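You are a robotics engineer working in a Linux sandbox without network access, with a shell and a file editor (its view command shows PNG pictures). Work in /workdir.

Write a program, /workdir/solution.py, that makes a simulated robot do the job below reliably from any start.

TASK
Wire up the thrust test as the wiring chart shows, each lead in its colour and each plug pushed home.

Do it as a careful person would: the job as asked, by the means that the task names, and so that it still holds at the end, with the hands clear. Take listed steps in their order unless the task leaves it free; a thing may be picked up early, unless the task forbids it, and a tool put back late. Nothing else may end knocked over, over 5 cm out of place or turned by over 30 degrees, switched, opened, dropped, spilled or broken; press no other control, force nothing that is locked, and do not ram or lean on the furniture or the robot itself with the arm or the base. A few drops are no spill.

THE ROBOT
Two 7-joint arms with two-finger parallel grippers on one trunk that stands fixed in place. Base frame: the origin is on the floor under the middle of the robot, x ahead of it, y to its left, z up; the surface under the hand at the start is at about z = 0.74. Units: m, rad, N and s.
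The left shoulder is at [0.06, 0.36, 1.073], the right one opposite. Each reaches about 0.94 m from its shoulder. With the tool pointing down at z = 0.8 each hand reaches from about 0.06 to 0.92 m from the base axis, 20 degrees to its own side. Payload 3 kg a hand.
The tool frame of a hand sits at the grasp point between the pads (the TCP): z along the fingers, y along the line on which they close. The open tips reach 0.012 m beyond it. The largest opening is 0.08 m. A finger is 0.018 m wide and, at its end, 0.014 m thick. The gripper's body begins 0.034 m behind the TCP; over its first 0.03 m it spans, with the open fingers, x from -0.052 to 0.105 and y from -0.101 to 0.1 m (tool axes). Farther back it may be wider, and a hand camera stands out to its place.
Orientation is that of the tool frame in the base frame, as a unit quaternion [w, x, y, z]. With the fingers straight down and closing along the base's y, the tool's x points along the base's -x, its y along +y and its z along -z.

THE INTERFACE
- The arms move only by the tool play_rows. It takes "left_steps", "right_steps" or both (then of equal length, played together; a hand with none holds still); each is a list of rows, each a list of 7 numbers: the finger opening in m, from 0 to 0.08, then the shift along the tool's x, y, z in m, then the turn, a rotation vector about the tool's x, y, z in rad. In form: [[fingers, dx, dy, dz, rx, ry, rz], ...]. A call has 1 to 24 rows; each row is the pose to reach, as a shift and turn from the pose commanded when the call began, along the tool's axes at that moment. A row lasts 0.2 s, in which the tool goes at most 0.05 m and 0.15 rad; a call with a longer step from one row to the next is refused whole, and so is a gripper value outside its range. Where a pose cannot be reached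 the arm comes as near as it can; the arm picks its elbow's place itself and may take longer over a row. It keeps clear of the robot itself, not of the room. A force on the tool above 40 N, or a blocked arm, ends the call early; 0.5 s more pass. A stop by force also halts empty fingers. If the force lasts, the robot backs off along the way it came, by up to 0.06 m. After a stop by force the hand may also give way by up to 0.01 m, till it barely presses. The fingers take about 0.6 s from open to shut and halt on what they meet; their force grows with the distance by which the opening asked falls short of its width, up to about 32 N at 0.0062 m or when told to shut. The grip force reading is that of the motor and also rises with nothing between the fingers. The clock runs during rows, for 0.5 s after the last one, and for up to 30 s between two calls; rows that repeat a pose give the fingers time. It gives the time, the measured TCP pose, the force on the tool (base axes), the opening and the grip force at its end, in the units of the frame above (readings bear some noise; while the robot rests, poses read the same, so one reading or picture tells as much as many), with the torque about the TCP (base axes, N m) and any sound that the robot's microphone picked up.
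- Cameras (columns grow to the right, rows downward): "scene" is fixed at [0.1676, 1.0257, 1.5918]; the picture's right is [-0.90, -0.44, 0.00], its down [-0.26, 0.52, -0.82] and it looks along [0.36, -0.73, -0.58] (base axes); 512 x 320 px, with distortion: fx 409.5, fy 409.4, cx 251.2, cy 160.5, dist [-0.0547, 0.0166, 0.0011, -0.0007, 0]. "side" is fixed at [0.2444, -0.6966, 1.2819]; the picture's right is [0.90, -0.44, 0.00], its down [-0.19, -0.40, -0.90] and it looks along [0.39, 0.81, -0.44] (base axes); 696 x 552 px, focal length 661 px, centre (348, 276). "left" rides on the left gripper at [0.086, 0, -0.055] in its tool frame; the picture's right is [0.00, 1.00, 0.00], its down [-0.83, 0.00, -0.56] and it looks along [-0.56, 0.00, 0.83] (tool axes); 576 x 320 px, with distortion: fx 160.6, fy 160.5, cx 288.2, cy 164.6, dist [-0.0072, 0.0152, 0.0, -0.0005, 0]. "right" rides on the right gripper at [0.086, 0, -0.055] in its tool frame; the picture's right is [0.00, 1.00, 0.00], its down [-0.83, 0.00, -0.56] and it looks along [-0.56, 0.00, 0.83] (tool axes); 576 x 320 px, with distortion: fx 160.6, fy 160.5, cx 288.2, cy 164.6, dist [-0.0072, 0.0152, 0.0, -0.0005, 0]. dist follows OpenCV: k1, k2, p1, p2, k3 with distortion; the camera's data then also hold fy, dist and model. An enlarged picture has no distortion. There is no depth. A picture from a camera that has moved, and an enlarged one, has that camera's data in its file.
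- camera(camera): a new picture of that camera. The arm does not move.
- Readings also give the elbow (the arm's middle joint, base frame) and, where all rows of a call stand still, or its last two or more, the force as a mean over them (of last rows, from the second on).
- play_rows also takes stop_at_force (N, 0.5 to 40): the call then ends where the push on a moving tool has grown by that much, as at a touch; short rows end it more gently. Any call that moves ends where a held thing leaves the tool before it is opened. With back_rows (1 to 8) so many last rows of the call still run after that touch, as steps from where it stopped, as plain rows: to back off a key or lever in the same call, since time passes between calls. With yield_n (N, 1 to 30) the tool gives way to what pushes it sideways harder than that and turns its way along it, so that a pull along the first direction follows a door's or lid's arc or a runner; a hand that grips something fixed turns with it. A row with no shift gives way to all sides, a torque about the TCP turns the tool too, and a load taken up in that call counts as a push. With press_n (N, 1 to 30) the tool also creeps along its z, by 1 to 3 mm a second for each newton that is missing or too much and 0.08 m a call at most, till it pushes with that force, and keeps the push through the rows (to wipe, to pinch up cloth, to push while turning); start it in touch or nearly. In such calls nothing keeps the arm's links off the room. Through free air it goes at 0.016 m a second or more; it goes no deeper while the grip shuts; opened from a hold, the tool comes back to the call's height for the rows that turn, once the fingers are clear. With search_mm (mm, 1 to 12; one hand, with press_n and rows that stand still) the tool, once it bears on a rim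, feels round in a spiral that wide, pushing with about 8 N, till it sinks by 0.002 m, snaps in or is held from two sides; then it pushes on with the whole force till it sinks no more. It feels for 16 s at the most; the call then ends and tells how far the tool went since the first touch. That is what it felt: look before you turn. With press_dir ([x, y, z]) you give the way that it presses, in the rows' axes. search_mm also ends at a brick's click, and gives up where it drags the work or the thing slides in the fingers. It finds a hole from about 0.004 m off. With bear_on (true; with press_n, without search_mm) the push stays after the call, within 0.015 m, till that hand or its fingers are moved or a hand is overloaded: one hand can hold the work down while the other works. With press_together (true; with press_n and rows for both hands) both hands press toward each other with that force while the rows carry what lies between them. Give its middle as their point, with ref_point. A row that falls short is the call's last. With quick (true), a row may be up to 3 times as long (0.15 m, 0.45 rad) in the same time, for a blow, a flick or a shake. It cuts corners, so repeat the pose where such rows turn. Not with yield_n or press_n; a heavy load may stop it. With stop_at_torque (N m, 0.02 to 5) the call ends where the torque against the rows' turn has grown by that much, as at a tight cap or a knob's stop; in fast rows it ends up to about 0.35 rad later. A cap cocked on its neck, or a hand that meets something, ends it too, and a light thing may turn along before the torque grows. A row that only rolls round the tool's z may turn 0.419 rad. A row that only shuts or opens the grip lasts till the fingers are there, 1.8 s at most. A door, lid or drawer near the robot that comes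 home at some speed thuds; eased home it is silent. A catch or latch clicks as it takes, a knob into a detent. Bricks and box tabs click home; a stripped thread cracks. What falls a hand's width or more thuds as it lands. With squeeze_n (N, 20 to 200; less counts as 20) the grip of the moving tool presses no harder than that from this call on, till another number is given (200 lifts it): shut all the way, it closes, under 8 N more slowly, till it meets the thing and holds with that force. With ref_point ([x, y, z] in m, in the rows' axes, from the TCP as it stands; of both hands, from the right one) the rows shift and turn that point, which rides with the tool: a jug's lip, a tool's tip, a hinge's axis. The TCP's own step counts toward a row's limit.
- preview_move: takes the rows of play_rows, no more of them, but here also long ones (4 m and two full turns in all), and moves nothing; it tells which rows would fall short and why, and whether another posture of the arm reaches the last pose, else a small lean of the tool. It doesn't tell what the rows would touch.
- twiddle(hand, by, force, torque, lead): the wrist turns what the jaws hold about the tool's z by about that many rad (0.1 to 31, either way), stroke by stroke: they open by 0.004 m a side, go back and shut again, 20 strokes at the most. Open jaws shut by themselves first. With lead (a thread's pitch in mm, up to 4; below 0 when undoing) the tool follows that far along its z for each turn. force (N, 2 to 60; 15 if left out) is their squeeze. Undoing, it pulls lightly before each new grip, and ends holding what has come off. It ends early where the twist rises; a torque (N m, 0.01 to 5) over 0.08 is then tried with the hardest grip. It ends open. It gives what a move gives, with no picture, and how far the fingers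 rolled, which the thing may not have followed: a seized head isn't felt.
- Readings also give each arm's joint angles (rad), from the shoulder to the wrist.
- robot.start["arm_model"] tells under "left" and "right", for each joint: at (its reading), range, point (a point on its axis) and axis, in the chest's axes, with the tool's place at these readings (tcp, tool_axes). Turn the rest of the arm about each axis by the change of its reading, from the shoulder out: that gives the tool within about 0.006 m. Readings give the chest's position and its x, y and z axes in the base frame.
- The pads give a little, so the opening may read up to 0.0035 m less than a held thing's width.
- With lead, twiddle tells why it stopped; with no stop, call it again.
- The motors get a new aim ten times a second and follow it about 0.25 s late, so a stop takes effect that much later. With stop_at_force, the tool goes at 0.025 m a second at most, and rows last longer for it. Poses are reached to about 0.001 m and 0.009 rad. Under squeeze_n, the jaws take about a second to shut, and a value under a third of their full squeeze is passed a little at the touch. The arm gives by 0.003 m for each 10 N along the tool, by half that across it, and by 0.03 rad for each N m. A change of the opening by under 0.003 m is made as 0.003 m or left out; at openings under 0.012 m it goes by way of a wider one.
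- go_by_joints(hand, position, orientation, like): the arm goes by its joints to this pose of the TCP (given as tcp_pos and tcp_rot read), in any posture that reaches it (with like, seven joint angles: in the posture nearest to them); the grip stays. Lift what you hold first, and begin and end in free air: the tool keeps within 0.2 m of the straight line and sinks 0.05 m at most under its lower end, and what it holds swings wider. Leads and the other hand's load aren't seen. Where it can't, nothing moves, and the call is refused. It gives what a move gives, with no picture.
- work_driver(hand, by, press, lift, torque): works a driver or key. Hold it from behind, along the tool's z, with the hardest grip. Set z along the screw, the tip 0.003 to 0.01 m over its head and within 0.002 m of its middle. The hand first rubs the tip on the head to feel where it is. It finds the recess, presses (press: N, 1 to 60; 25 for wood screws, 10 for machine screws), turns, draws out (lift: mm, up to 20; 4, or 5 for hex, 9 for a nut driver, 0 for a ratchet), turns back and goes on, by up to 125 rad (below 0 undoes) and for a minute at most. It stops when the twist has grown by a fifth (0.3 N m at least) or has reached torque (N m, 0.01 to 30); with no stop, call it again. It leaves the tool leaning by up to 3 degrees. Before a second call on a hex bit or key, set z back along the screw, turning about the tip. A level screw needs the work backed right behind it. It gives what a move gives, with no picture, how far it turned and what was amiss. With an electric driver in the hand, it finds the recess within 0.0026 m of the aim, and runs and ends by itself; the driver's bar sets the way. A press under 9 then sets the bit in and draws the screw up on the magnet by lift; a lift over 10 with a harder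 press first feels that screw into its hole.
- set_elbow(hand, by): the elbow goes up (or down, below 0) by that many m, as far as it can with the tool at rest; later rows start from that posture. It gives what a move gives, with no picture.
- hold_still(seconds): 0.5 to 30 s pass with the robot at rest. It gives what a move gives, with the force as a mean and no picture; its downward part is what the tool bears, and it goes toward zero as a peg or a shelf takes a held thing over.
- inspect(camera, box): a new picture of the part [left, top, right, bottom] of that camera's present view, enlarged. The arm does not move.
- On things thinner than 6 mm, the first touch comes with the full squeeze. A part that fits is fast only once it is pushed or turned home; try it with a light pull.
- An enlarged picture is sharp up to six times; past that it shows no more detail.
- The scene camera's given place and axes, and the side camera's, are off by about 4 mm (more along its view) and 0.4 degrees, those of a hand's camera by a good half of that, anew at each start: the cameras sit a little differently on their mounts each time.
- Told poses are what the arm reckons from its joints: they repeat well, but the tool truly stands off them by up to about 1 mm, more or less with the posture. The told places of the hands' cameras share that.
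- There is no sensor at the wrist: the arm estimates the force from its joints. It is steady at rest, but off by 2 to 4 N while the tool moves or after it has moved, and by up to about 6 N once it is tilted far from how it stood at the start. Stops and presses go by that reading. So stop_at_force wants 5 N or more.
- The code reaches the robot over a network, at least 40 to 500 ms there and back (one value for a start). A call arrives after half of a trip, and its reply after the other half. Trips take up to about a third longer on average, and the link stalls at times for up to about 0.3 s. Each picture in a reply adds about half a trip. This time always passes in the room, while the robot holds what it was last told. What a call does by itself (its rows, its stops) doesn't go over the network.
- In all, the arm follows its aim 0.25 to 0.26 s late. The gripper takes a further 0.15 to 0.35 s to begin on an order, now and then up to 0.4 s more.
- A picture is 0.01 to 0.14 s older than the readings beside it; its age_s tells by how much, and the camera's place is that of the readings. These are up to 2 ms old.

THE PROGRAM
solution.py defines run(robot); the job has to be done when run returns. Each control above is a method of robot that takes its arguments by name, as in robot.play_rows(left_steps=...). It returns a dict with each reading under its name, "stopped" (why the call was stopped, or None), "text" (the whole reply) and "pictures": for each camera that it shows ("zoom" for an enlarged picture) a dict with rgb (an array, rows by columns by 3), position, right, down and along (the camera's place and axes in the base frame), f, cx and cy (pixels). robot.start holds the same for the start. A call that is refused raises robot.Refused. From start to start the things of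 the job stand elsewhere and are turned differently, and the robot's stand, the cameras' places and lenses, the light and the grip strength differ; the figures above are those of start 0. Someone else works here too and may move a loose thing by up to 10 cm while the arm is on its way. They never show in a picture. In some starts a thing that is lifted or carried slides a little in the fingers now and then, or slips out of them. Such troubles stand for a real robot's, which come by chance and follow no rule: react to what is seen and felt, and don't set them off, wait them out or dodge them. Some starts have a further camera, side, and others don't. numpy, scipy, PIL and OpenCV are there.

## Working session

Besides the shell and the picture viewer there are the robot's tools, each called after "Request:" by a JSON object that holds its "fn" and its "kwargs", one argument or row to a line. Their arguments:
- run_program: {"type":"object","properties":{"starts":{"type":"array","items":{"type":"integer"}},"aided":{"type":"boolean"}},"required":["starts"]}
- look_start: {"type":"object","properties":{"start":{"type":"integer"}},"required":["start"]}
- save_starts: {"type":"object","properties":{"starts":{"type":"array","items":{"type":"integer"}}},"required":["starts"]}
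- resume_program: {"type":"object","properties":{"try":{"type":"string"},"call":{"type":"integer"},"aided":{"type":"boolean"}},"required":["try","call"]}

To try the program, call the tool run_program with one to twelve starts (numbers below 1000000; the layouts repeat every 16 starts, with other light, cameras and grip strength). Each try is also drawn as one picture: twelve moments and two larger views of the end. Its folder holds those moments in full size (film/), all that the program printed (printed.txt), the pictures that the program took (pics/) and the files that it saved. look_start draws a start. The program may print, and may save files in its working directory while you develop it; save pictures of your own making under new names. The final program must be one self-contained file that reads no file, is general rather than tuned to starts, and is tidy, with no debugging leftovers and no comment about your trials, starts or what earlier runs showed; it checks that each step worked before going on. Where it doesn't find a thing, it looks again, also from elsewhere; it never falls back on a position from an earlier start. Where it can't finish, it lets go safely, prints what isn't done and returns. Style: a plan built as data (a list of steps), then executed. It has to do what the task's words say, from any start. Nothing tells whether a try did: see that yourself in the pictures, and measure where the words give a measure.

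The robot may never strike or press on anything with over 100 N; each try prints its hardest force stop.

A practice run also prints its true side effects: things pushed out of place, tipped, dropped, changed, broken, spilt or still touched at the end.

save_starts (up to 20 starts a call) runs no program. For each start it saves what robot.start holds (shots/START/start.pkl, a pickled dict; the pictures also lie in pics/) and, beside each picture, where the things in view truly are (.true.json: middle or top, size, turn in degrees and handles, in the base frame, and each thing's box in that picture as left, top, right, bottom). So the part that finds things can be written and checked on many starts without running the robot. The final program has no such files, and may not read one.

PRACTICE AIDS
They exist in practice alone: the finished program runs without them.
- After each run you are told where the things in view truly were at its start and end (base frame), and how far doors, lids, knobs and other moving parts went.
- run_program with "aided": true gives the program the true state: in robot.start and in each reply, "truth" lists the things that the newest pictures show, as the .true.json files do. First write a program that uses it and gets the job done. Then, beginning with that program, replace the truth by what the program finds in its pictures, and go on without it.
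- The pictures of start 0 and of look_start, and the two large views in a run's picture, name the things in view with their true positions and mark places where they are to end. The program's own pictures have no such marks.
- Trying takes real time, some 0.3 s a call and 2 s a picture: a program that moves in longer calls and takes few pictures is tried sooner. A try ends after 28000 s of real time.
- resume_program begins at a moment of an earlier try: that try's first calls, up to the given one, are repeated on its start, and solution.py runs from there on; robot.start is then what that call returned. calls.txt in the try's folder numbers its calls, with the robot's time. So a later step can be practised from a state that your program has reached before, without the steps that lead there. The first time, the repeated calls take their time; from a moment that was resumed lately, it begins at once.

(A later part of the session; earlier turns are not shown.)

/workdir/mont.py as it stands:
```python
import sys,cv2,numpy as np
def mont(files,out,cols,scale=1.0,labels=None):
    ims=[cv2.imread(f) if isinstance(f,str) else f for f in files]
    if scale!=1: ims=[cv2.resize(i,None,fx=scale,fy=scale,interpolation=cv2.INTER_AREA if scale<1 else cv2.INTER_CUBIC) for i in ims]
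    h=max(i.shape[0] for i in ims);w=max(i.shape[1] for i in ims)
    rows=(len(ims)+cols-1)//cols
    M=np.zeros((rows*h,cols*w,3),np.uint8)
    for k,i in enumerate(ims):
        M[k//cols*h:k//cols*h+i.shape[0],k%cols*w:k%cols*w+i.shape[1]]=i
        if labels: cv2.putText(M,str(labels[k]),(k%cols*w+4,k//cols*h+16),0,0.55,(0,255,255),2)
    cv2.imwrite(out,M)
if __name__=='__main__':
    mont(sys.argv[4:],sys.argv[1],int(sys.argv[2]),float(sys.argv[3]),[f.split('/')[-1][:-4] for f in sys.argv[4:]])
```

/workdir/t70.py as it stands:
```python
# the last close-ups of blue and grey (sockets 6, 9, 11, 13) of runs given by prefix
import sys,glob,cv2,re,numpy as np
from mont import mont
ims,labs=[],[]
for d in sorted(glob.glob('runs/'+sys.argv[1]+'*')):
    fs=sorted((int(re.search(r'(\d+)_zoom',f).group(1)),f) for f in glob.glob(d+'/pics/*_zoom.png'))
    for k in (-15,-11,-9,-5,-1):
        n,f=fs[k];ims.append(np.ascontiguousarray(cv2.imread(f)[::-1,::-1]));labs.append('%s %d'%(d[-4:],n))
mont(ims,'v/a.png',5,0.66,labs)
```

View /workdir/v/a.png

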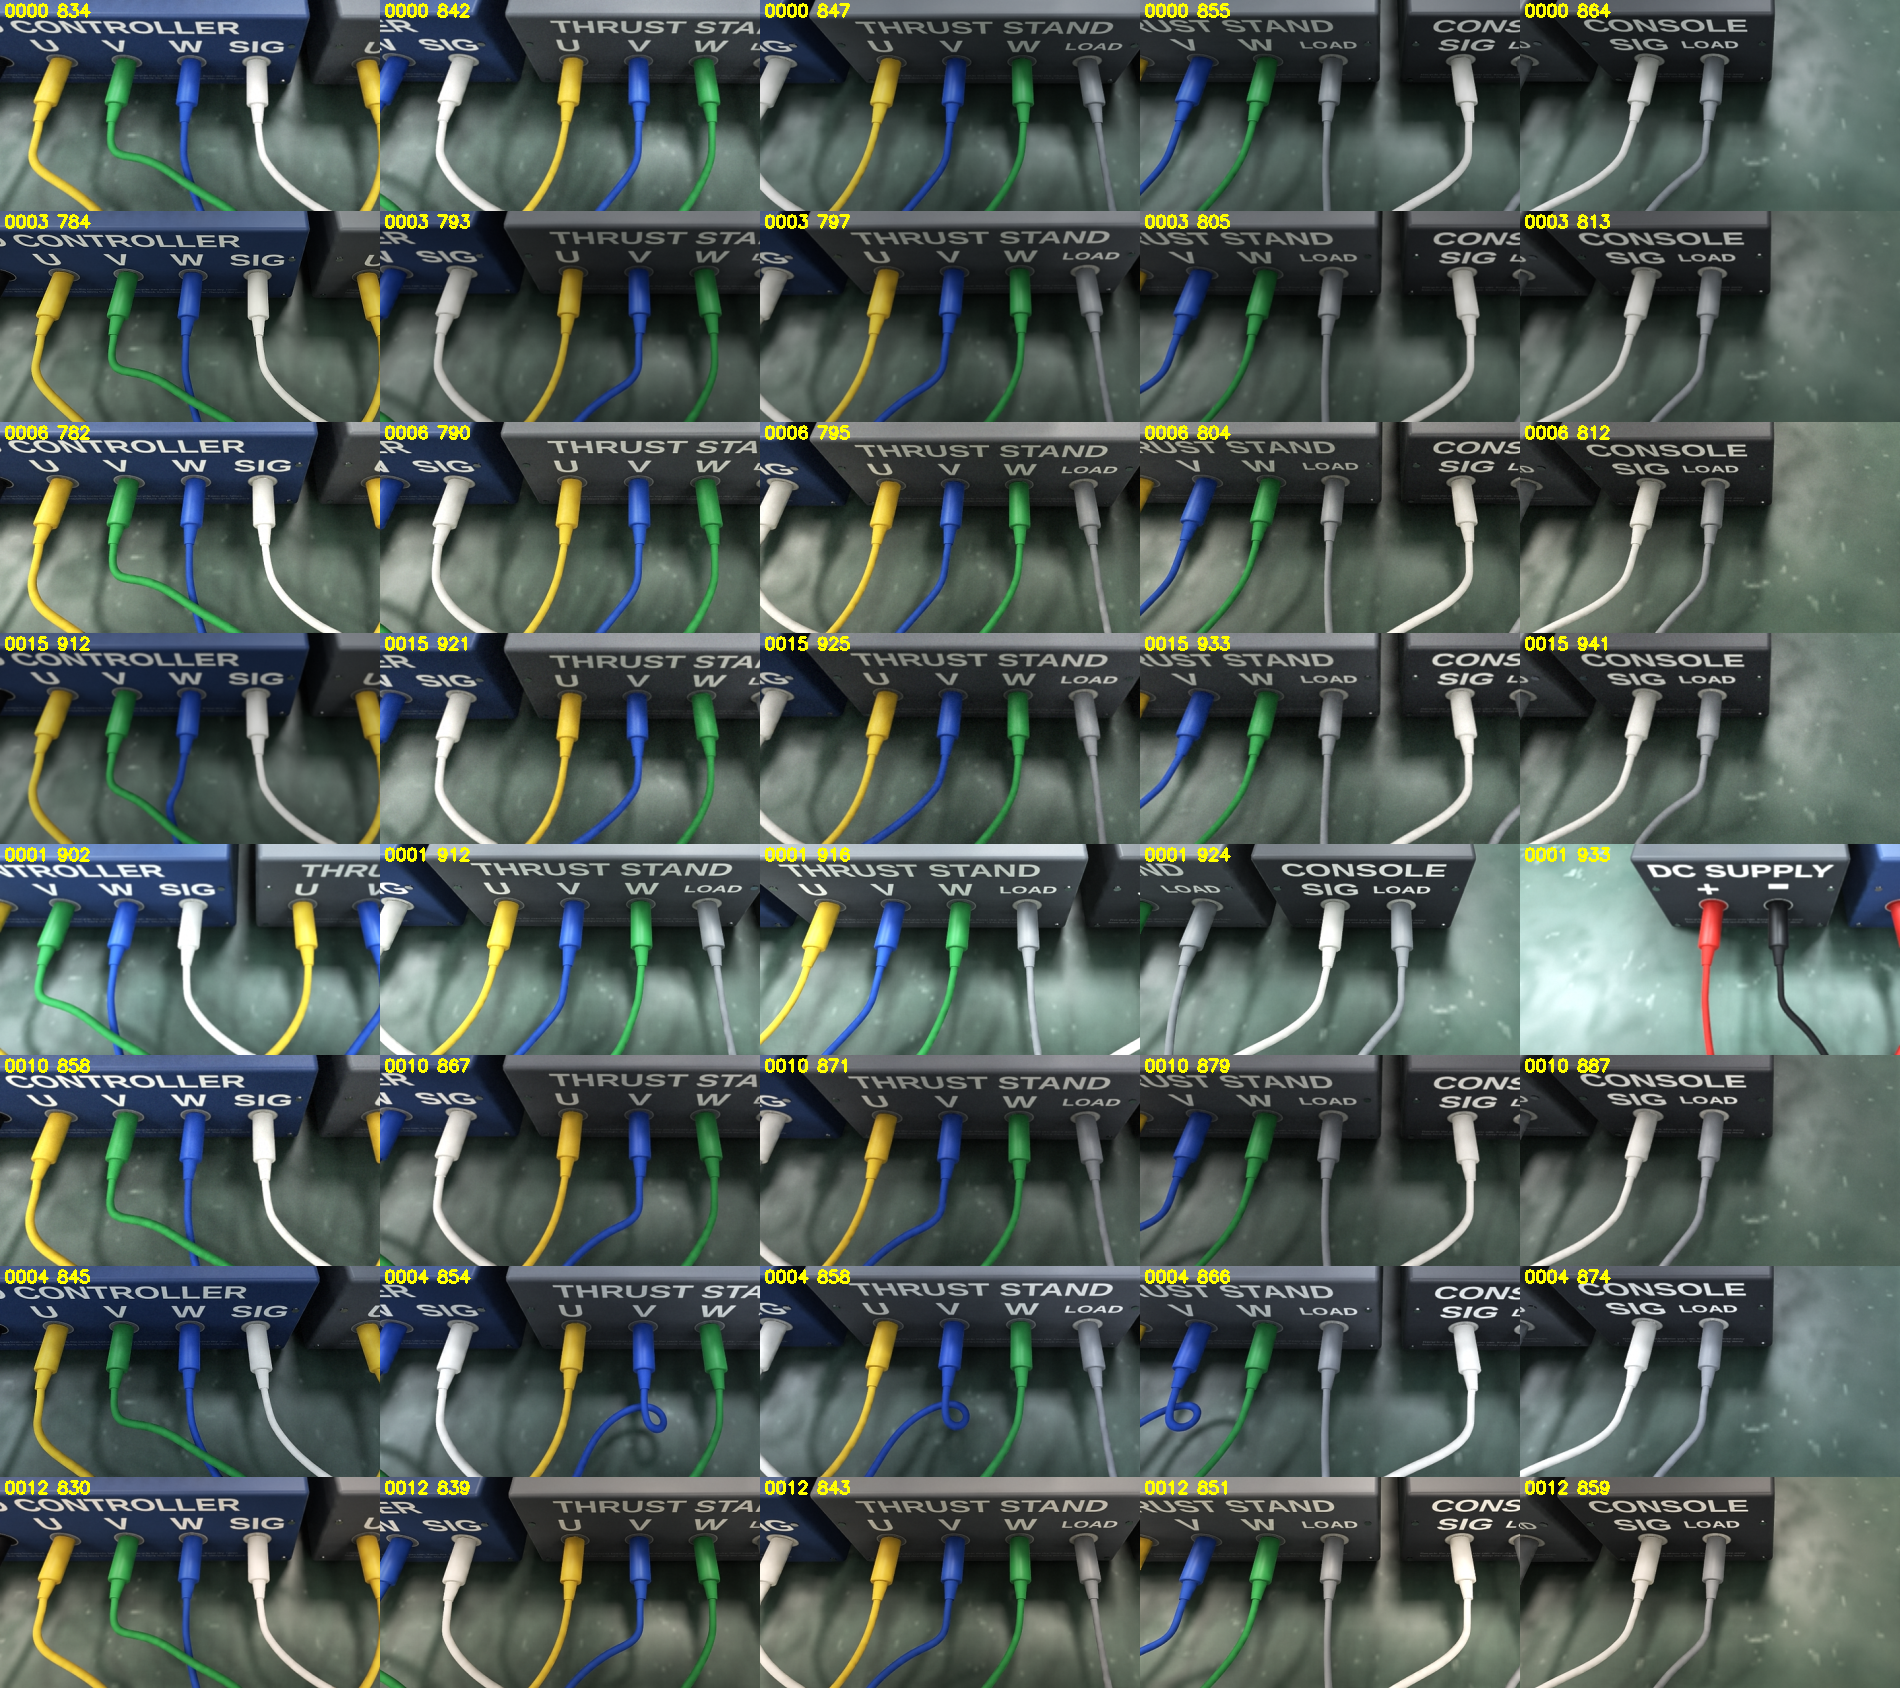

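Request:
{"fn": "run_program", "kwargs": {
  "starts": [160002,260005,360007,460008,560009,660011,760013,860014]
}}

```text
start 160002: the program ran to its end; ended at 1611 s after 798 calls; force stops 0; side effects: none; picture: runs/038_start160002/film.png
truly, at the start (base frame, m): black lead middle [0.643, 0.389, 0.743]; black plug middle [0.713, 0.456, 0.746], turned -61.0 degrees; black plug middle [0.739, 0.41, 0.746], turned -64.0 degrees; green lead middle [0.655, 0.342, 0.745]; green plug middle [0.764, 0.326, 0.746], turned -109.0 degrees; green plug middle [0.74, 0.283, 0.746], turned -109.0 degrees; red lead middle [0.598, 0.192, 0.743]; red plug middle [0.685, 0.233, 0.746], turned -80.0 degrees; red plug middle [0.694, 0.182, 0.746], turned -80.0 degrees; yellow lead middle [0.612, 0.079, 0.742]; yellow plug middle [0.703, 0.124, 0.746], turned -79.0 degrees; yellow plug middle [0.714, 0.073, 0.746], turned -79.0 degrees; white lead middle [0.63, -0.024, 0.742]; white plug middle [0.73, 0.03, 0.746], turned -75.0 degrees; white plug middle [0.744, -0.02, 0.746], turned -75.0 degrees; blue lead middle [0.621, -0.101, 0.743]
truly, at the end (base frame, m): black lead middle [0.714, 0.314, 0.762]; black plug middle [0.8, 0.383, 0.78], turned -91.0 degrees; black plug middle [0.8, 0.259, 0.78], turned -90.0 degrees; green lead middle [0.726, 0.044, 0.768]; green plug middle [0.8, 0.173, 0.78], turned -90.0 degrees; green plug middle [0.8, -0.072, 0.78], turned -90.0 degrees; red lead middle [0.713, 0.37, 0.763]; red plug middle [0.8, 0.426, 0.78], turned -90.0 degrees; red plug middle [0.8, 0.302, 0.78], turned -90.0 degrees; yellow lead middle [0.721, 0.112, 0.762]; yellow plug middle [0.8, 0.216, 0.78], turned -90.0 degrees; yellow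 plug middle [0.8, 0.014, 0.78], turned -90.0 degrees; white lead middle [0.722, -0.055, 0.764]; white plug middle [0.798, 0.087, 0.78], turned -90.0 degrees; white plug middle [0.798, -0.198, 0.78], turned -91.0 degrees; blue lead middle [0.717, 0.055, 0.763]
All plugs are home.

start 260005: the program ran to its end; ended at 1630 s after 785 calls; force stops 0; side effects: none; picture: runs/038_start260005/film.png
truly, at the start (base frame, m): black lead middle [0.573, 0.358, 0.743]; black plug middle [0.669, 0.372, 0.746], turned -97.0 degrees; black plug middle [0.663, 0.321, 0.746], turned -97.0 degrees; green lead middle [0.574, 0.211, 0.742]; green plug middle [0.67, 0.259, 0.746], turned -77.0 degrees; green plug middle [0.682, 0.208, 0.746], turned -77.0 degrees; red lead middle [0.657, 0.177, 0.744]; red plug middle [0.755, 0.197, 0.746], turned -104.0 degrees; red plug middle [0.742, 0.147, 0.746], turned -104.0 degrees; yellow lead middle [0.615, 0.001, 0.742]; yellow plug middle [0.706, 0.054, 0.746], turned -70.0 degrees; yellow plug middle [0.715, 0.004, 0.746], turned -74.0 degrees; white lead middle [0.621, -0.072, 0.742]; white plug middle [0.731, -0.04, 0.746], turned -84.0 degrees; white plug middle [0.735, -0.091, 0.746], turned -87.0 degrees; blue lead middle [0.607, -0.136, 0.744]
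truly, at the end (base frame, m): black lead middle [0.714, 0.268, 0.761]; black plug middle [0.8, 0.333, 0.78], turned -90.0 degrees; black plug middle [0.8, 0.21, 0.78], turned -90.0 degrees; green lead middle [0.725, -0.003, 0.768]; green plug middle [0.8, 0.123, 0.78], turned -90.0 degrees; green plug middle [0.8, -0.121, 0.78], turned -90.0 degrees; red lead middle [0.714, 0.311, 0.765]; red plug middle [0.8, 0.376, 0.78], turned -90.0 degrees; red plug middle [0.8, 0.253, 0.78], turned -90.0 degrees; yellow lead middle [0.72, 0.062, 0.762]; yellow plug middle [0.8, 0.166, 0.78], turned -90.0 degrees; yellow plug middle [0.8, -0.035, 0.78], turned -90.0 degrees; white lead middle [0.722, -0.105, 0.764]; white plug middle [0.798, 0.037, 0.78], turned -90.0 degrees; white plug middle [0.798, -0.248, 0.78], turned -91.0 degrees; blue lead middle [0.721, 0.011, 0.763]
All plugs are home.

start 360007: the program ran to its end; ended at 1490 s after 773 calls; force stops 0; side effects: none; picture: runs/038_start360007/film.png
truly, at the start (base frame, m): black lead middle [0.541, 0.426, 0.743]; black plug middle [0.635, 0.404, 0.746], turned -118.0 degrees; black plug middle [0.611, 0.358, 0.746], turned -118.0 degrees; green lead middle [0.59, 0.309, 0.742]; green plug middle [0.697, 0.345, 0.746], turned -82.0 degrees; green plug middle [0.689, 0.3, 0.746], turned -82.0 degrees; red lead middle [0.606, 0.24, 0.743]; red plug middle [0.704, 0.244, 0.746], turned -100.0 degrees; red plug middle [0.692, 0.195, 0.746], turned -105.0 degrees; yellow lead middle [0.542, 0.088, 0.742]; yellow plug middle [0.642, 0.107, 0.746], turned -94.0 degrees; yellow plug middle [0.638, 0.055, 0.746], turned -94.0 degrees; white lead middle [0.615, -0.045, 0.742]; white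 plug middle [0.711, 0.019, 0.746], turned -70.0 degrees; white plug middle [0.729, -0.03, 0.746], turned -70.0 degrees; blue lead middle [0.604, -0.134, 0.743]
truly, at the end (base frame, m): black lead middle [0.665, 0.314, 0.762]; black plug middle [0.75, 0.383, 0.78], turned -90.0 degrees; black plug middle [0.75, 0.259, 0.78], turned -90.0 degrees; green lead middle [0.676, 0.045, 0.768]; green plug middle [0.75, 0.173, 0.78], turned -90.0 degrees; green plug middle [0.75, -0.072, 0.78], turned -90.0 degrees; red lead middle [0.663, 0.368, 0.763]; red plug middle [0.75, 0.426, 0.78], turned -90.0 degrees; red plug middle [0.75, 0.302, 0.78], turned -90.0 degrees; yellow lead middle [0.671, 0.112, 0.762]; yellow plug middle [0.75, 0.216, 0.78], turned -90.0 degrees; yellow plug middle [0.75, 0.014, 0.78], turned -90.0 degrees; white lead middle [0.673, -0.055, 0.761]; white plug middle [0.748, 0.087, 0.78], turned -90.0 degrees; white plug middle [0.748, -0.199, 0.78], turned -90.0 degrees; blue lead middle [0.668, 0.054, 0.762]
All plugs are home.

start 460008: the program ran to its end; ended at 1627 s after 793 calls; force stops 0; side effects: none; picture: runs/038_start460008/film.png
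truly, at the start (base frame, m): black lead middle [0.622, 0.429, 0.743]; black plug middle [0.718, 0.414, 0.746], turned -114.0 degrees; black plug middle [0.697, 0.367, 0.746], turned -114.0 degrees; green lead middle [0.518, 0.295, 0.742]; green plug middle [0.624, 0.287, 0.746], turned -108.0 degrees; green plug middle [0.608, 0.238, 0.746], turned -108.0 degrees; red lead middle [0.551, 0.152, 0.743]; red plug middle [0.645, 0.176, 0.746], turned -91.0 degrees; red plug middle [0.644, 0.124, 0.746], turned -91.0 degrees; yellow lead middle [0.617, 0.034, 0.742]; yellow plug middle [0.707, 0.081, 0.746], turned -77.0 degrees; yellow plug middle [0.719, 0.03, 0.746], turned -77.0 degrees; white lead middle [0.547, -0.07, 0.742]; white plug middle [0.661, -0.054, 0.746], turned -96.0 degrees; white plug middle [0.656, -0.106, 0.746], turned -96.0 degrees; blue lead middle [0.557, -0.156, 0.743]
truly, at the end (base frame, m): black lead middle [0.665, 0.265, 0.762]; black plug middle [0.75, 0.333, 0.78], turned -90.0 degrees; black plug middle [0.75, 0.209, 0.78], turned -90.0 degrees; green lead middle [0.676, -0.005, 0.767]; green plug middle [0.75, 0.123, 0.78], turned -90.0 degrees; green plug middle [0.75, -0.122, 0.78], turned -90.0 degrees; red lead middle [0.663, 0.319, 0.763]; red plug middle [0.75, 0.376, 0.78], turned -90.0 degrees; red plug middle [0.75, 0.252, 0.78], turned -90.0 degrees; yellow lead middle [0.671, 0.062, 0.762]; yellow plug middle [0.75, 0.166, 0.78], turned -90.0 degrees; yellow plug middle [0.75, -0.036, 0.78], turned -90.0 degrees; white lead middle [0.672, -0.106, 0.763]; white plug middle [0.748, 0.037, 0.78], turned -89.0 degrees; white plug middle [0.748, -0.248, 0.78], turned -91.0 degrees; blue lead middle [0.671, 0.011, 0.762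]
All plugs are home.

start 560009: the program ran to its end; ended at 1357 s after 786 calls; force stops 0; side effects: none; picture: runs/038_start560009/film.png
truly, at the start (base frame, m): black lead middle [0.493, 0.331, 0.743]; black plug middle [0.581, 0.372, 0.746], turned -80.0 degrees; black plug middle [0.59, 0.321, 0.746], turned -80.0 degrees; green lead middle [0.511, 0.212, 0.742]; green plug middle [0.599, 0.272, 0.746], turned -69.0 degrees; green plug middle [0.618, 0.224, 0.746], turned -69.0 degrees; red lead middle [0.513, 0.125, 0.743]; red plug middle [0.603, 0.163, 0.746], turned -83.0 degrees; red plug middle [0.609, 0.111, 0.746], turned -83.0 degrees; yellow lead middle [0.622, 0.0, 0.742]; yellow plug middle [0.708, 0.055, 0.746], turned -72.0 degrees; yellow plug middle [0.724, 0.006, 0.746], turned -74.0 degrees; white lead middle [0.548, -0.064, 0.742]; white plug middle [0.667, -0.076, 0.746], turned -107.0 degrees; white plug middle [0.647, -0.094, 0.746], turned -92.0 degrees; blue lead middle [0.626, -0.22, 0.743]
truly, at the end (base frame, m): black lead middle [0.665, 0.264, 0.762]; black plug middle [0.75, 0.333, 0.78], turned -90.0 degrees; black plug middle [0.75, 0.209, 0.78], turned -90.0 degrees; green lead middle [0.676, -0.006, 0.767]; green plug middle [0.75, 0.123, 0.78], turned -90.0 degrees; green plug middle [0.75, -0.122, 0.78], turned -90.0 degrees; red lead middle [0.663, 0.318, 0.761]; red plug middle [0.75, 0.376, 0.78], turned -90.0 degrees; red plug middle [0.75, 0.252, 0.78], turned -90.0 degrees; yellow lead middle [0.67, 0.062, 0.761]; yellow plug middle [0.75, 0.166, 0.78], turned -90.0 degrees; yellow plug middle [0.75, -0.036, 0.78], turned -90.0 degrees; white lead middle [0.672, -0.105,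 0.764]; white plug middle [0.748, 0.037, 0.78], turned -89.0 degrees; white plug middle [0.748, -0.249, 0.78], turned -90.0 degrees; blue lead middle [0.67, 0.006, 0.763]
Setback: the white and the grey lead were not told apart.
All plugs are home.

start 660011: the program ran to its end; ended at 1648 s after 838 calls; force stops 0; side effects: none; picture: runs/038_start660011/film.png
truly, at the start (base frame, m): black lead middle [0.631, 0.443, 0.746]; black plug middle [0.719, 0.443, 0.748], turned 100.0 degrees; black plug middle [0.711, 0.397, 0.746], turned 54.0 degrees; green lead middle [0.613, 0.315, 0.742]; green plug middle [0.719, 0.298, 0.746], turned -111.0 degrees; green plug middle [0.699, 0.252, 0.746], turned -114.0 degrees; red lead middle [0.561, 0.175, 0.743]; red plug middle [0.658, 0.182, 0.746], turned -102.0 degrees; red plug middle [0.648, 0.131, 0.746], turned -102.0 degrees; yellow lead middle [0.568, 0.061, 0.742]; yellow plug middle [0.67, 0.052, 0.746], turned -110.0 degrees; yellow plug middle [0.652, 0.003, 0.746], turned -110.0 degrees; white lead middle [0.583, -0.081, 0.742]; white plug middle [0.69, -0.039, 0.746], turned -82.0 degrees; white plug middle [0.697, -0.091, 0.746], turned -82.0 degrees; blue lead middle [0.574, -0.195, 0.743]
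truly, at the end (base frame, m): black lead middle [0.665, 0.264, 0.762]; black plug middle [0.75, 0.333, 0.78], turned -90.0 degrees; black plug middle [0.75, 0.209, 0.78], turned -90.0 degrees; green lead middle [0.676, -0.006, 0.768]; green plug middle [0.75, 0.123, 0.78], turned -90.0 degrees; green plug middle [0.75, -0.122, 0.78], turned -90.0 degrees; red lead middle [0.663, 0.319, 0.762]; red plug middle [0.75, 0.376, 0.78], turned -90.0 degrees; red plug middle [0.75, 0.252, 0.78], turned -90.0 degrees; yellow lead middle [0.671, 0.062, 0.762]; yellow plug middle [0.75, 0.166, 0.78], turned -90.0 degrees; yellow plug middle [0.75, -0.036, 0.78], turned -90.0 degrees; white lead middle [0.672, -0.106, 0.763]; white plug middle [0.748, 0.037, 0.78], turned -89.0 degrees; white plug middle [0.748, -0.248, 0.78], turned -91.0 degrees; blue lead middle [0.671, 0.011, 0.762]
All plugs are home.

start 760013: the program ran to its end; ended at 1468 s after 778 calls; force stops 0; side effects: none; picture: runs/038_start760013/film.png
truly, at the start (base frame, m): black lead middle [0.559, 0.425, 0.743]; black plug middle [0.631, 0.491, 0.746], turned -62.0 degrees; black plug middle [0.655, 0.445, 0.746], turned -62.0 degrees; green lead middle [0.542, 0.355, 0.742]; green plug middle [0.648, 0.365, 0.746], turned -99.0 degrees; green plug middle [0.64, 0.314, 0.746], turned -99.0 degrees; red lead middle [0.515, 0.261, 0.744]; red plug middle [0.613, 0.253, 0.747], turned -108.0 degrees; red plug middle [0.591, 0.203, 0.746], turned -112.0 degrees; yellow lead middle [0.623, 0.251, 0.742]; yellow plug middle [0.72, 0.222, 0.746], turned -123.0 degrees; yellow plug middle [0.694, 0.177, 0.746], turned -121.0 degrees; white lead middle [0.603, 0.031, 0.742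]; white plug middle [0.714, 0.06, 0.746], turned -89.0 degrees; white plug middle [0.716, 0.008, 0.746], turned -89.0 degrees; blue lead middle [0.592, -0.109, 0.743]
truly, at the end (base frame, m): black lead middle [0.665, 0.362, 0.762]; black plug middle [0.75, 0.433, 0.78], turned -90.0 degrees; black plug middle [0.75, 0.309, 0.78], turned -90.0 degrees; green lead middle [0.676, 0.095, 0.767]; green plug middle [0.75, 0.223, 0.78], turned -90.0 degrees; green plug middle [0.75, -0.022, 0.78], turned -90.0 degrees; red lead middle [0.663, 0.419, 0.762]; red plug middle [0.75, 0.476, 0.78], turned -90.0 degrees; red plug middle [0.75, 0.352, 0.78], turned -90.0 degrees; yellow lead middle [0.67, 0.167, 0.761]; yellow plug middle [0.75, 0.266, 0.78], turned -90.0 degrees; yellow plug middle [0.75, 0.064, 0.78], turned -90.0 degrees; white lead middle [0.672, -0.005, 0.762]; white plug middle [0.748, 0.137, 0.78], turned -89.0 degrees; white plug middle [0.748, -0.149, 0.78], turned -90.0 degrees; blue lead middle [0.668, 0.104, 0.761]
All plugs are home.

start 860014: the program ran to its end; ended at 1671 s after 840 calls; force stops 1, the hardest at 57 N; side effects: none; picture: runs/038_start860014/film.png
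truly, at the start (base frame, m): black lead middle [0.568, 0.39, 0.743]; black plug middle [0.633, 0.462, 0.746], turned -57.0 degrees; black plug middle [0.661, 0.418, 0.746], turned -57.0 degrees; green lead middle [0.559, 0.275, 0.742]; green plug middle [0.644, 0.339, 0.746], turned -67.0 degrees; green plug middle [0.665, 0.291, 0.746], turned -67.0 degrees; red lead middle [0.591, 0.163, 0.743]; red plug middle [0.674, 0.215, 0.746], turned -74.0 degrees; red plug middle [0.688, 0.165, 0.746], turned -74.0 degrees; yellow lead middle [0.6, 0.067, 0.742]; yellow plug middle [0.699, 0.095, 0.746], turned -89.0 degrees; yellow plug middle [0.699, 0.043, 0.746], turned -89.0 degrees; white lead middle [0.592, -0.012, 0.742]; white plug middle [0.706, -0.001, 0.746], turned -98.0 degrees; white plug middle [0.699, -0.053, 0.746], turned -98.0 degrees; blue lead middle [0.568, -0.124, 0.743]
truly, at the end (base frame, m): black lead middle [0.664, 0.315, 0.762]; black plug middle [0.75, 0.383, 0.78], turned -90.0 degrees; black plug middle [0.75, 0.259, 0.78], turned -90.0 degrees; green lead middle [0.676, 0.044, 0.768]; green plug middle [0.75, 0.173, 0.78], turned -90.0 degrees; green plug middle [0.75, -0.072, 0.78], turned -90.0 degrees; red lead middle [0.663, 0.368, 0.762]; red plug middle [0.75, 0.426, 0.78], turned -90.0 degrees; red plug middle [0.75, 0.302, 0.78], turned -90.0 degrees; yellow lead middle [0.672, 0.111, 0.761]; yellow plug middle [0.75, 0.216, 0.78], turned -90.0 degrees; yellow plug middle [0.75, 0.014, 0.78], turned -90.0 degrees; white lead middle [0.672, -0.055, 0.764]; white plug middle [0.748, 0.087, 0.78], turned -90.0 degrees; white plug middle [0.748, -0.199, 0.78], turned -91.0 degrees; blue lead middle [0.668, 0.054, 0.762]
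All plugs are home.
```

```bash
cd /workdir && cmp solution.py sol_v8.py && echo same && python3 t70.py 038 && ls runs/038_start860014 && cat runs/038_start860014/printed.txt && grep -n -i -E "force|stop" runs/038_start860014/calls.txt | head -20; wc -l runs/038_start860014/calls.txt; head -5 runs/038_start860014/calls.txt
```

```text
same
calls.txt
film
film.png
pics
printed.txt
solution.py
All plugs are home.
840 runs/038_start860014/calls.txt
1 1.7 s go_by_joints
2 3.1 s go_by_joints
3 3.4 s inspect
4 5.7 s go_by_joints
5 7.8 s go_by_joints
```

View /workdir/v/a.png

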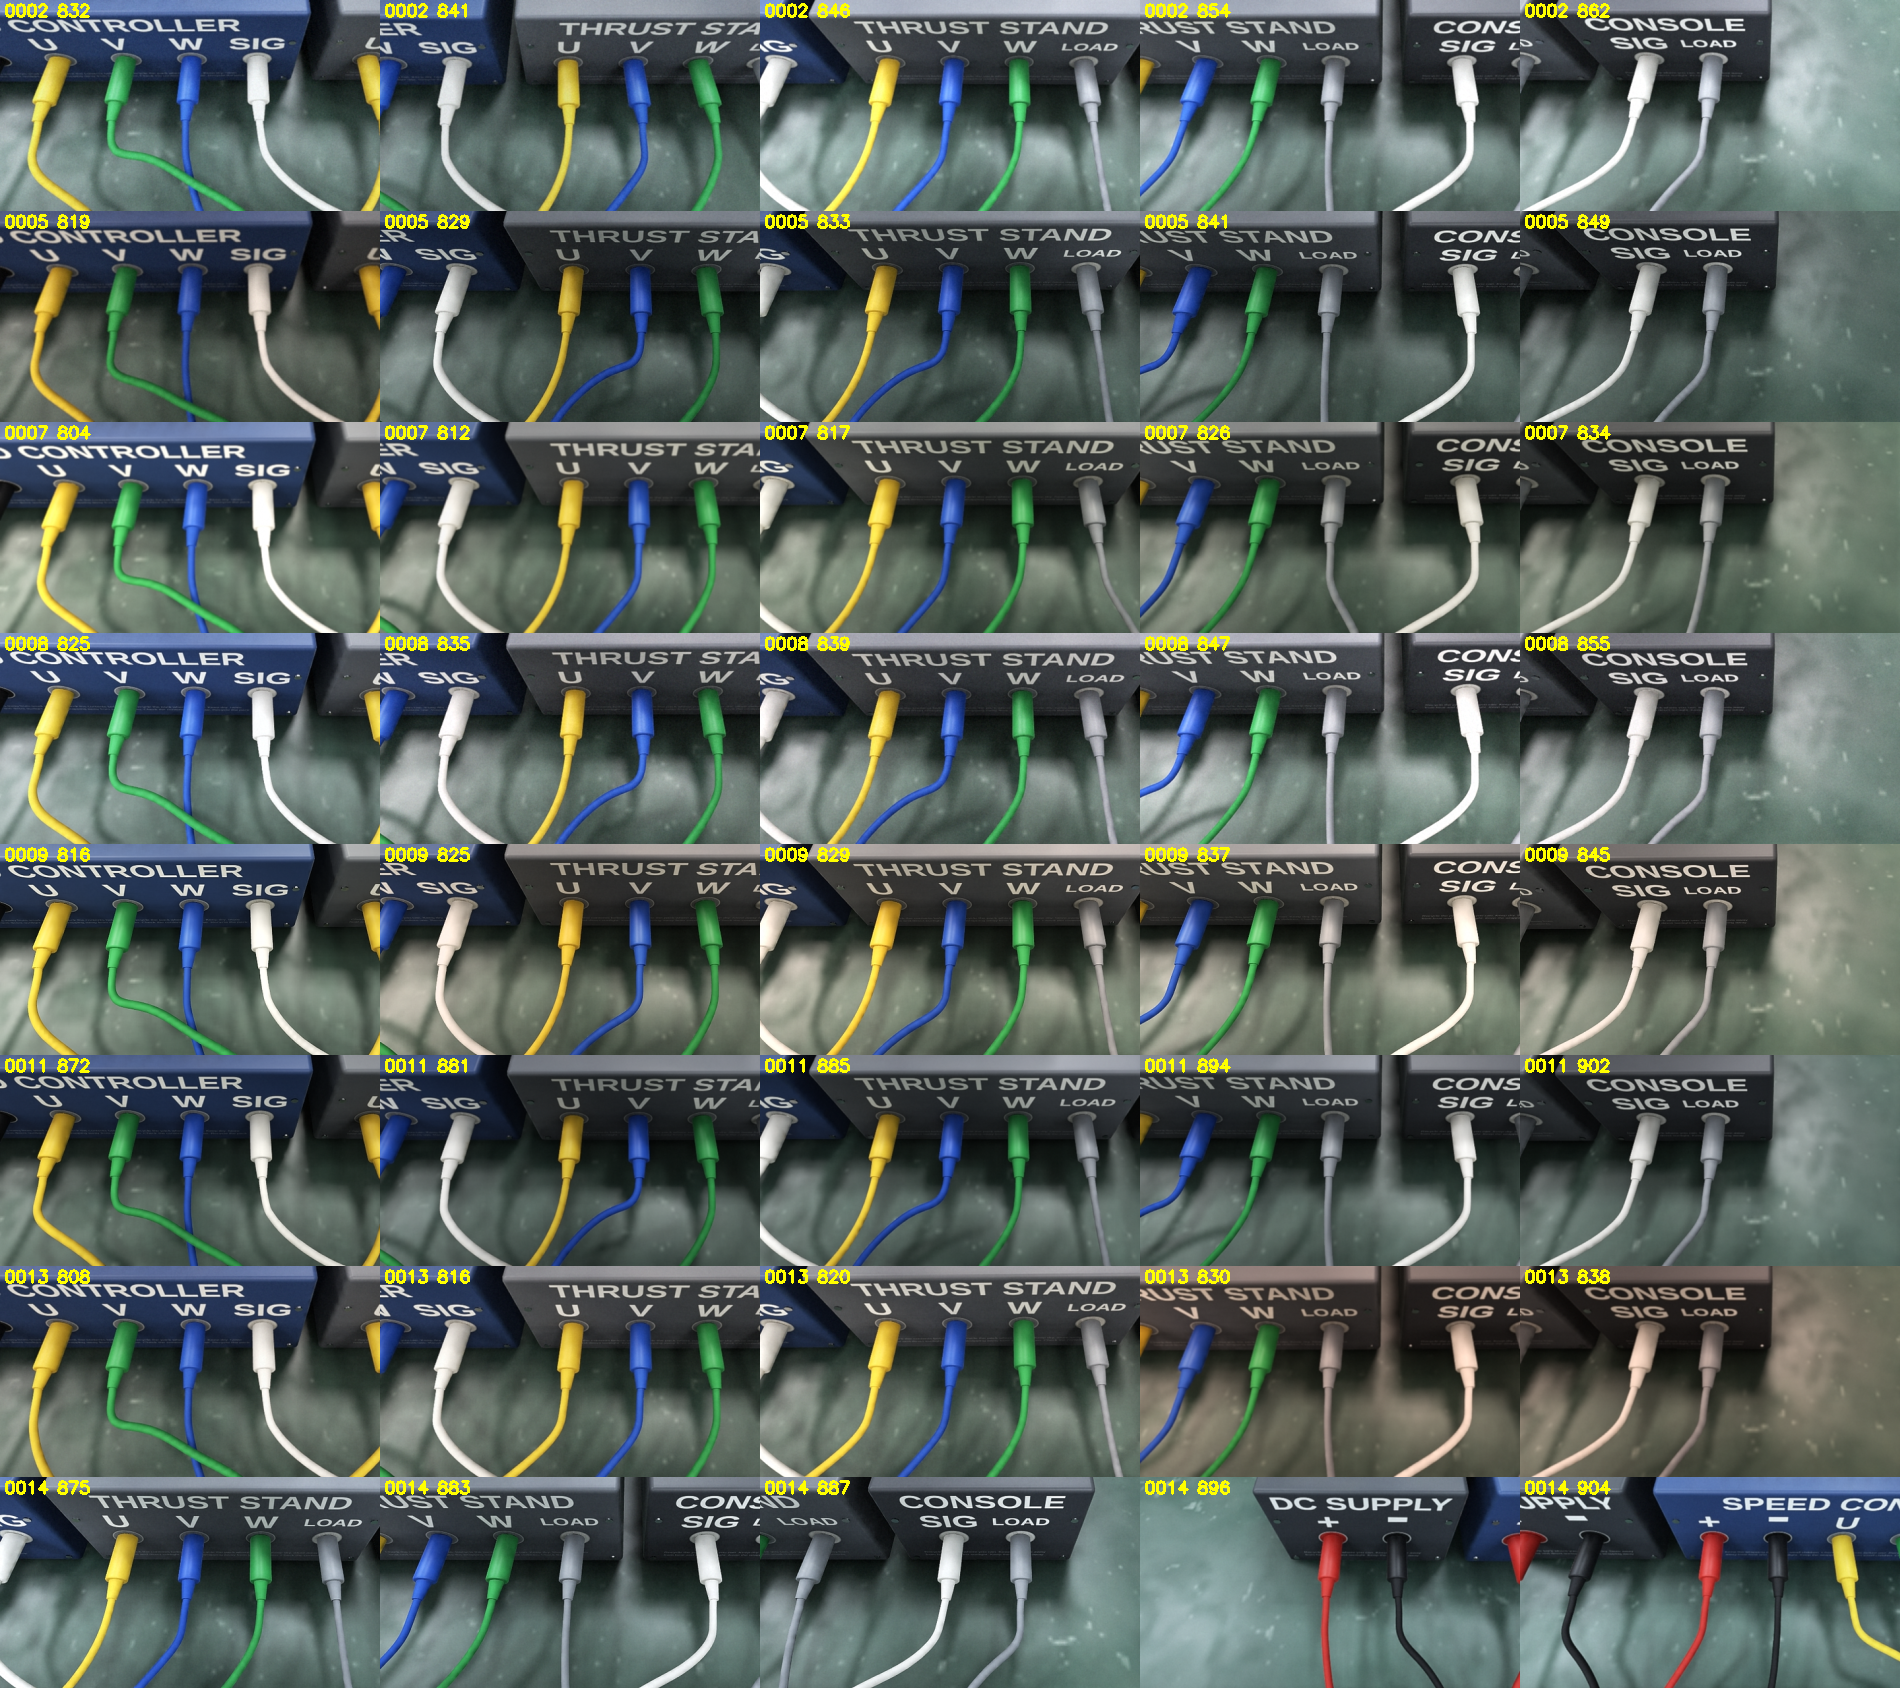

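```bash
cd /workdir && cat t72.py; echo ------; cat t37.py; echo ------; cat t70.py; echo -----; awk '{print $4}' runs/038_start860014/calls.txt | sort | uniq -c; awk 'NF>4' runs/038_start860014/calls.txt | head; ls runs/038_start860014/pics | wc -l; ls runs/038_start860014/pics | head -12; ls runs/038_start860014/film
```

```text
# the zoom of each picture of a run, to find the steps
import sys,glob,re,json
d='runs/'+sys.argv[1]
fs=sorted((int(re.search(r'(\d+)_zoom',f).group(1)),f) for f in glob.glob(d+'/pics/*_zoom.json'))
print(' '.join('%d:%s'%(n,{289:'S',482:'c',562:'H'}.get(min((289,482,562,321,401,369),key=lambda v:abs(v-json.load(open(f))['f'])),'.')) for n,f in fs))
------
# run, first call, last call, every nth: the program's own pictures
import sys,glob,cv2,re,json,numpy as np
from mont import mont
d='runs/'+sys.argv[1];a,b=int(sys.argv[2]),int(sys.argv[3]);step=int(sys.argv[4]) if len(sys.argv)>4 else 1
T={int(l.split()[0]):l.split()[1] for l in open(d+'/calls.txt')}
fs=sorted((int(re.search(r'(\d+)_zoom',f).group(1)),f) for f in glob.glob(d+'/pics/*_zoom.png'))
fs=[f for f in fs if a<=f[0]<=b][::step][:30]
mont([np.ascontiguousarray(cv2.imread(f)[::-1,::-1]) for n,f in fs],'v/a.png',5,0.66,['%d %ss'%(n,T.get(n)) for n,f in fs])
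------
# the last close-ups of blue and grey (sockets 6, 9, 11, 13) of runs given by prefix
import sys,glob,cv2,re,numpy as np
from mont import mont
ims,labs=[],[]
for d in sorted(glob.glob('runs/'+sys.argv[1]+'*')):
    fs=sorted((int(re.search(r'(\d+)_zoom',f).group(1)),f) for f in glob.glob(d+'/pics/*_zoom.png'))
    for k in (-15,-11,-9,-5,-1):
        n,f=fs[k];ims.append(np.ascontiguousarray(cv2.imread(f)[::-1,::-1]));labs.append('%s %d'%(d[-4:],n))
mont(ims,'v/a.png',5,0.66,labs)
-----
     90 go_by_joints
    219 inspect
    531 play_rows
446
000_left.json
000_left.png
000_right.json
000_right.png
000_scene.json
000_scene.png
000_side.json
000_side.png
003_zoom.json
003_zoom.png
007_zoom.json
007_zoom.png
00_0s.png
01_48s.png
02_100s.png
03_150s.png
04_245s.png
05_379s.png
06_583s.png
07_761s.png
08_942s.png
09_1114s.png
10_1374s.png
11_1671s.png
```

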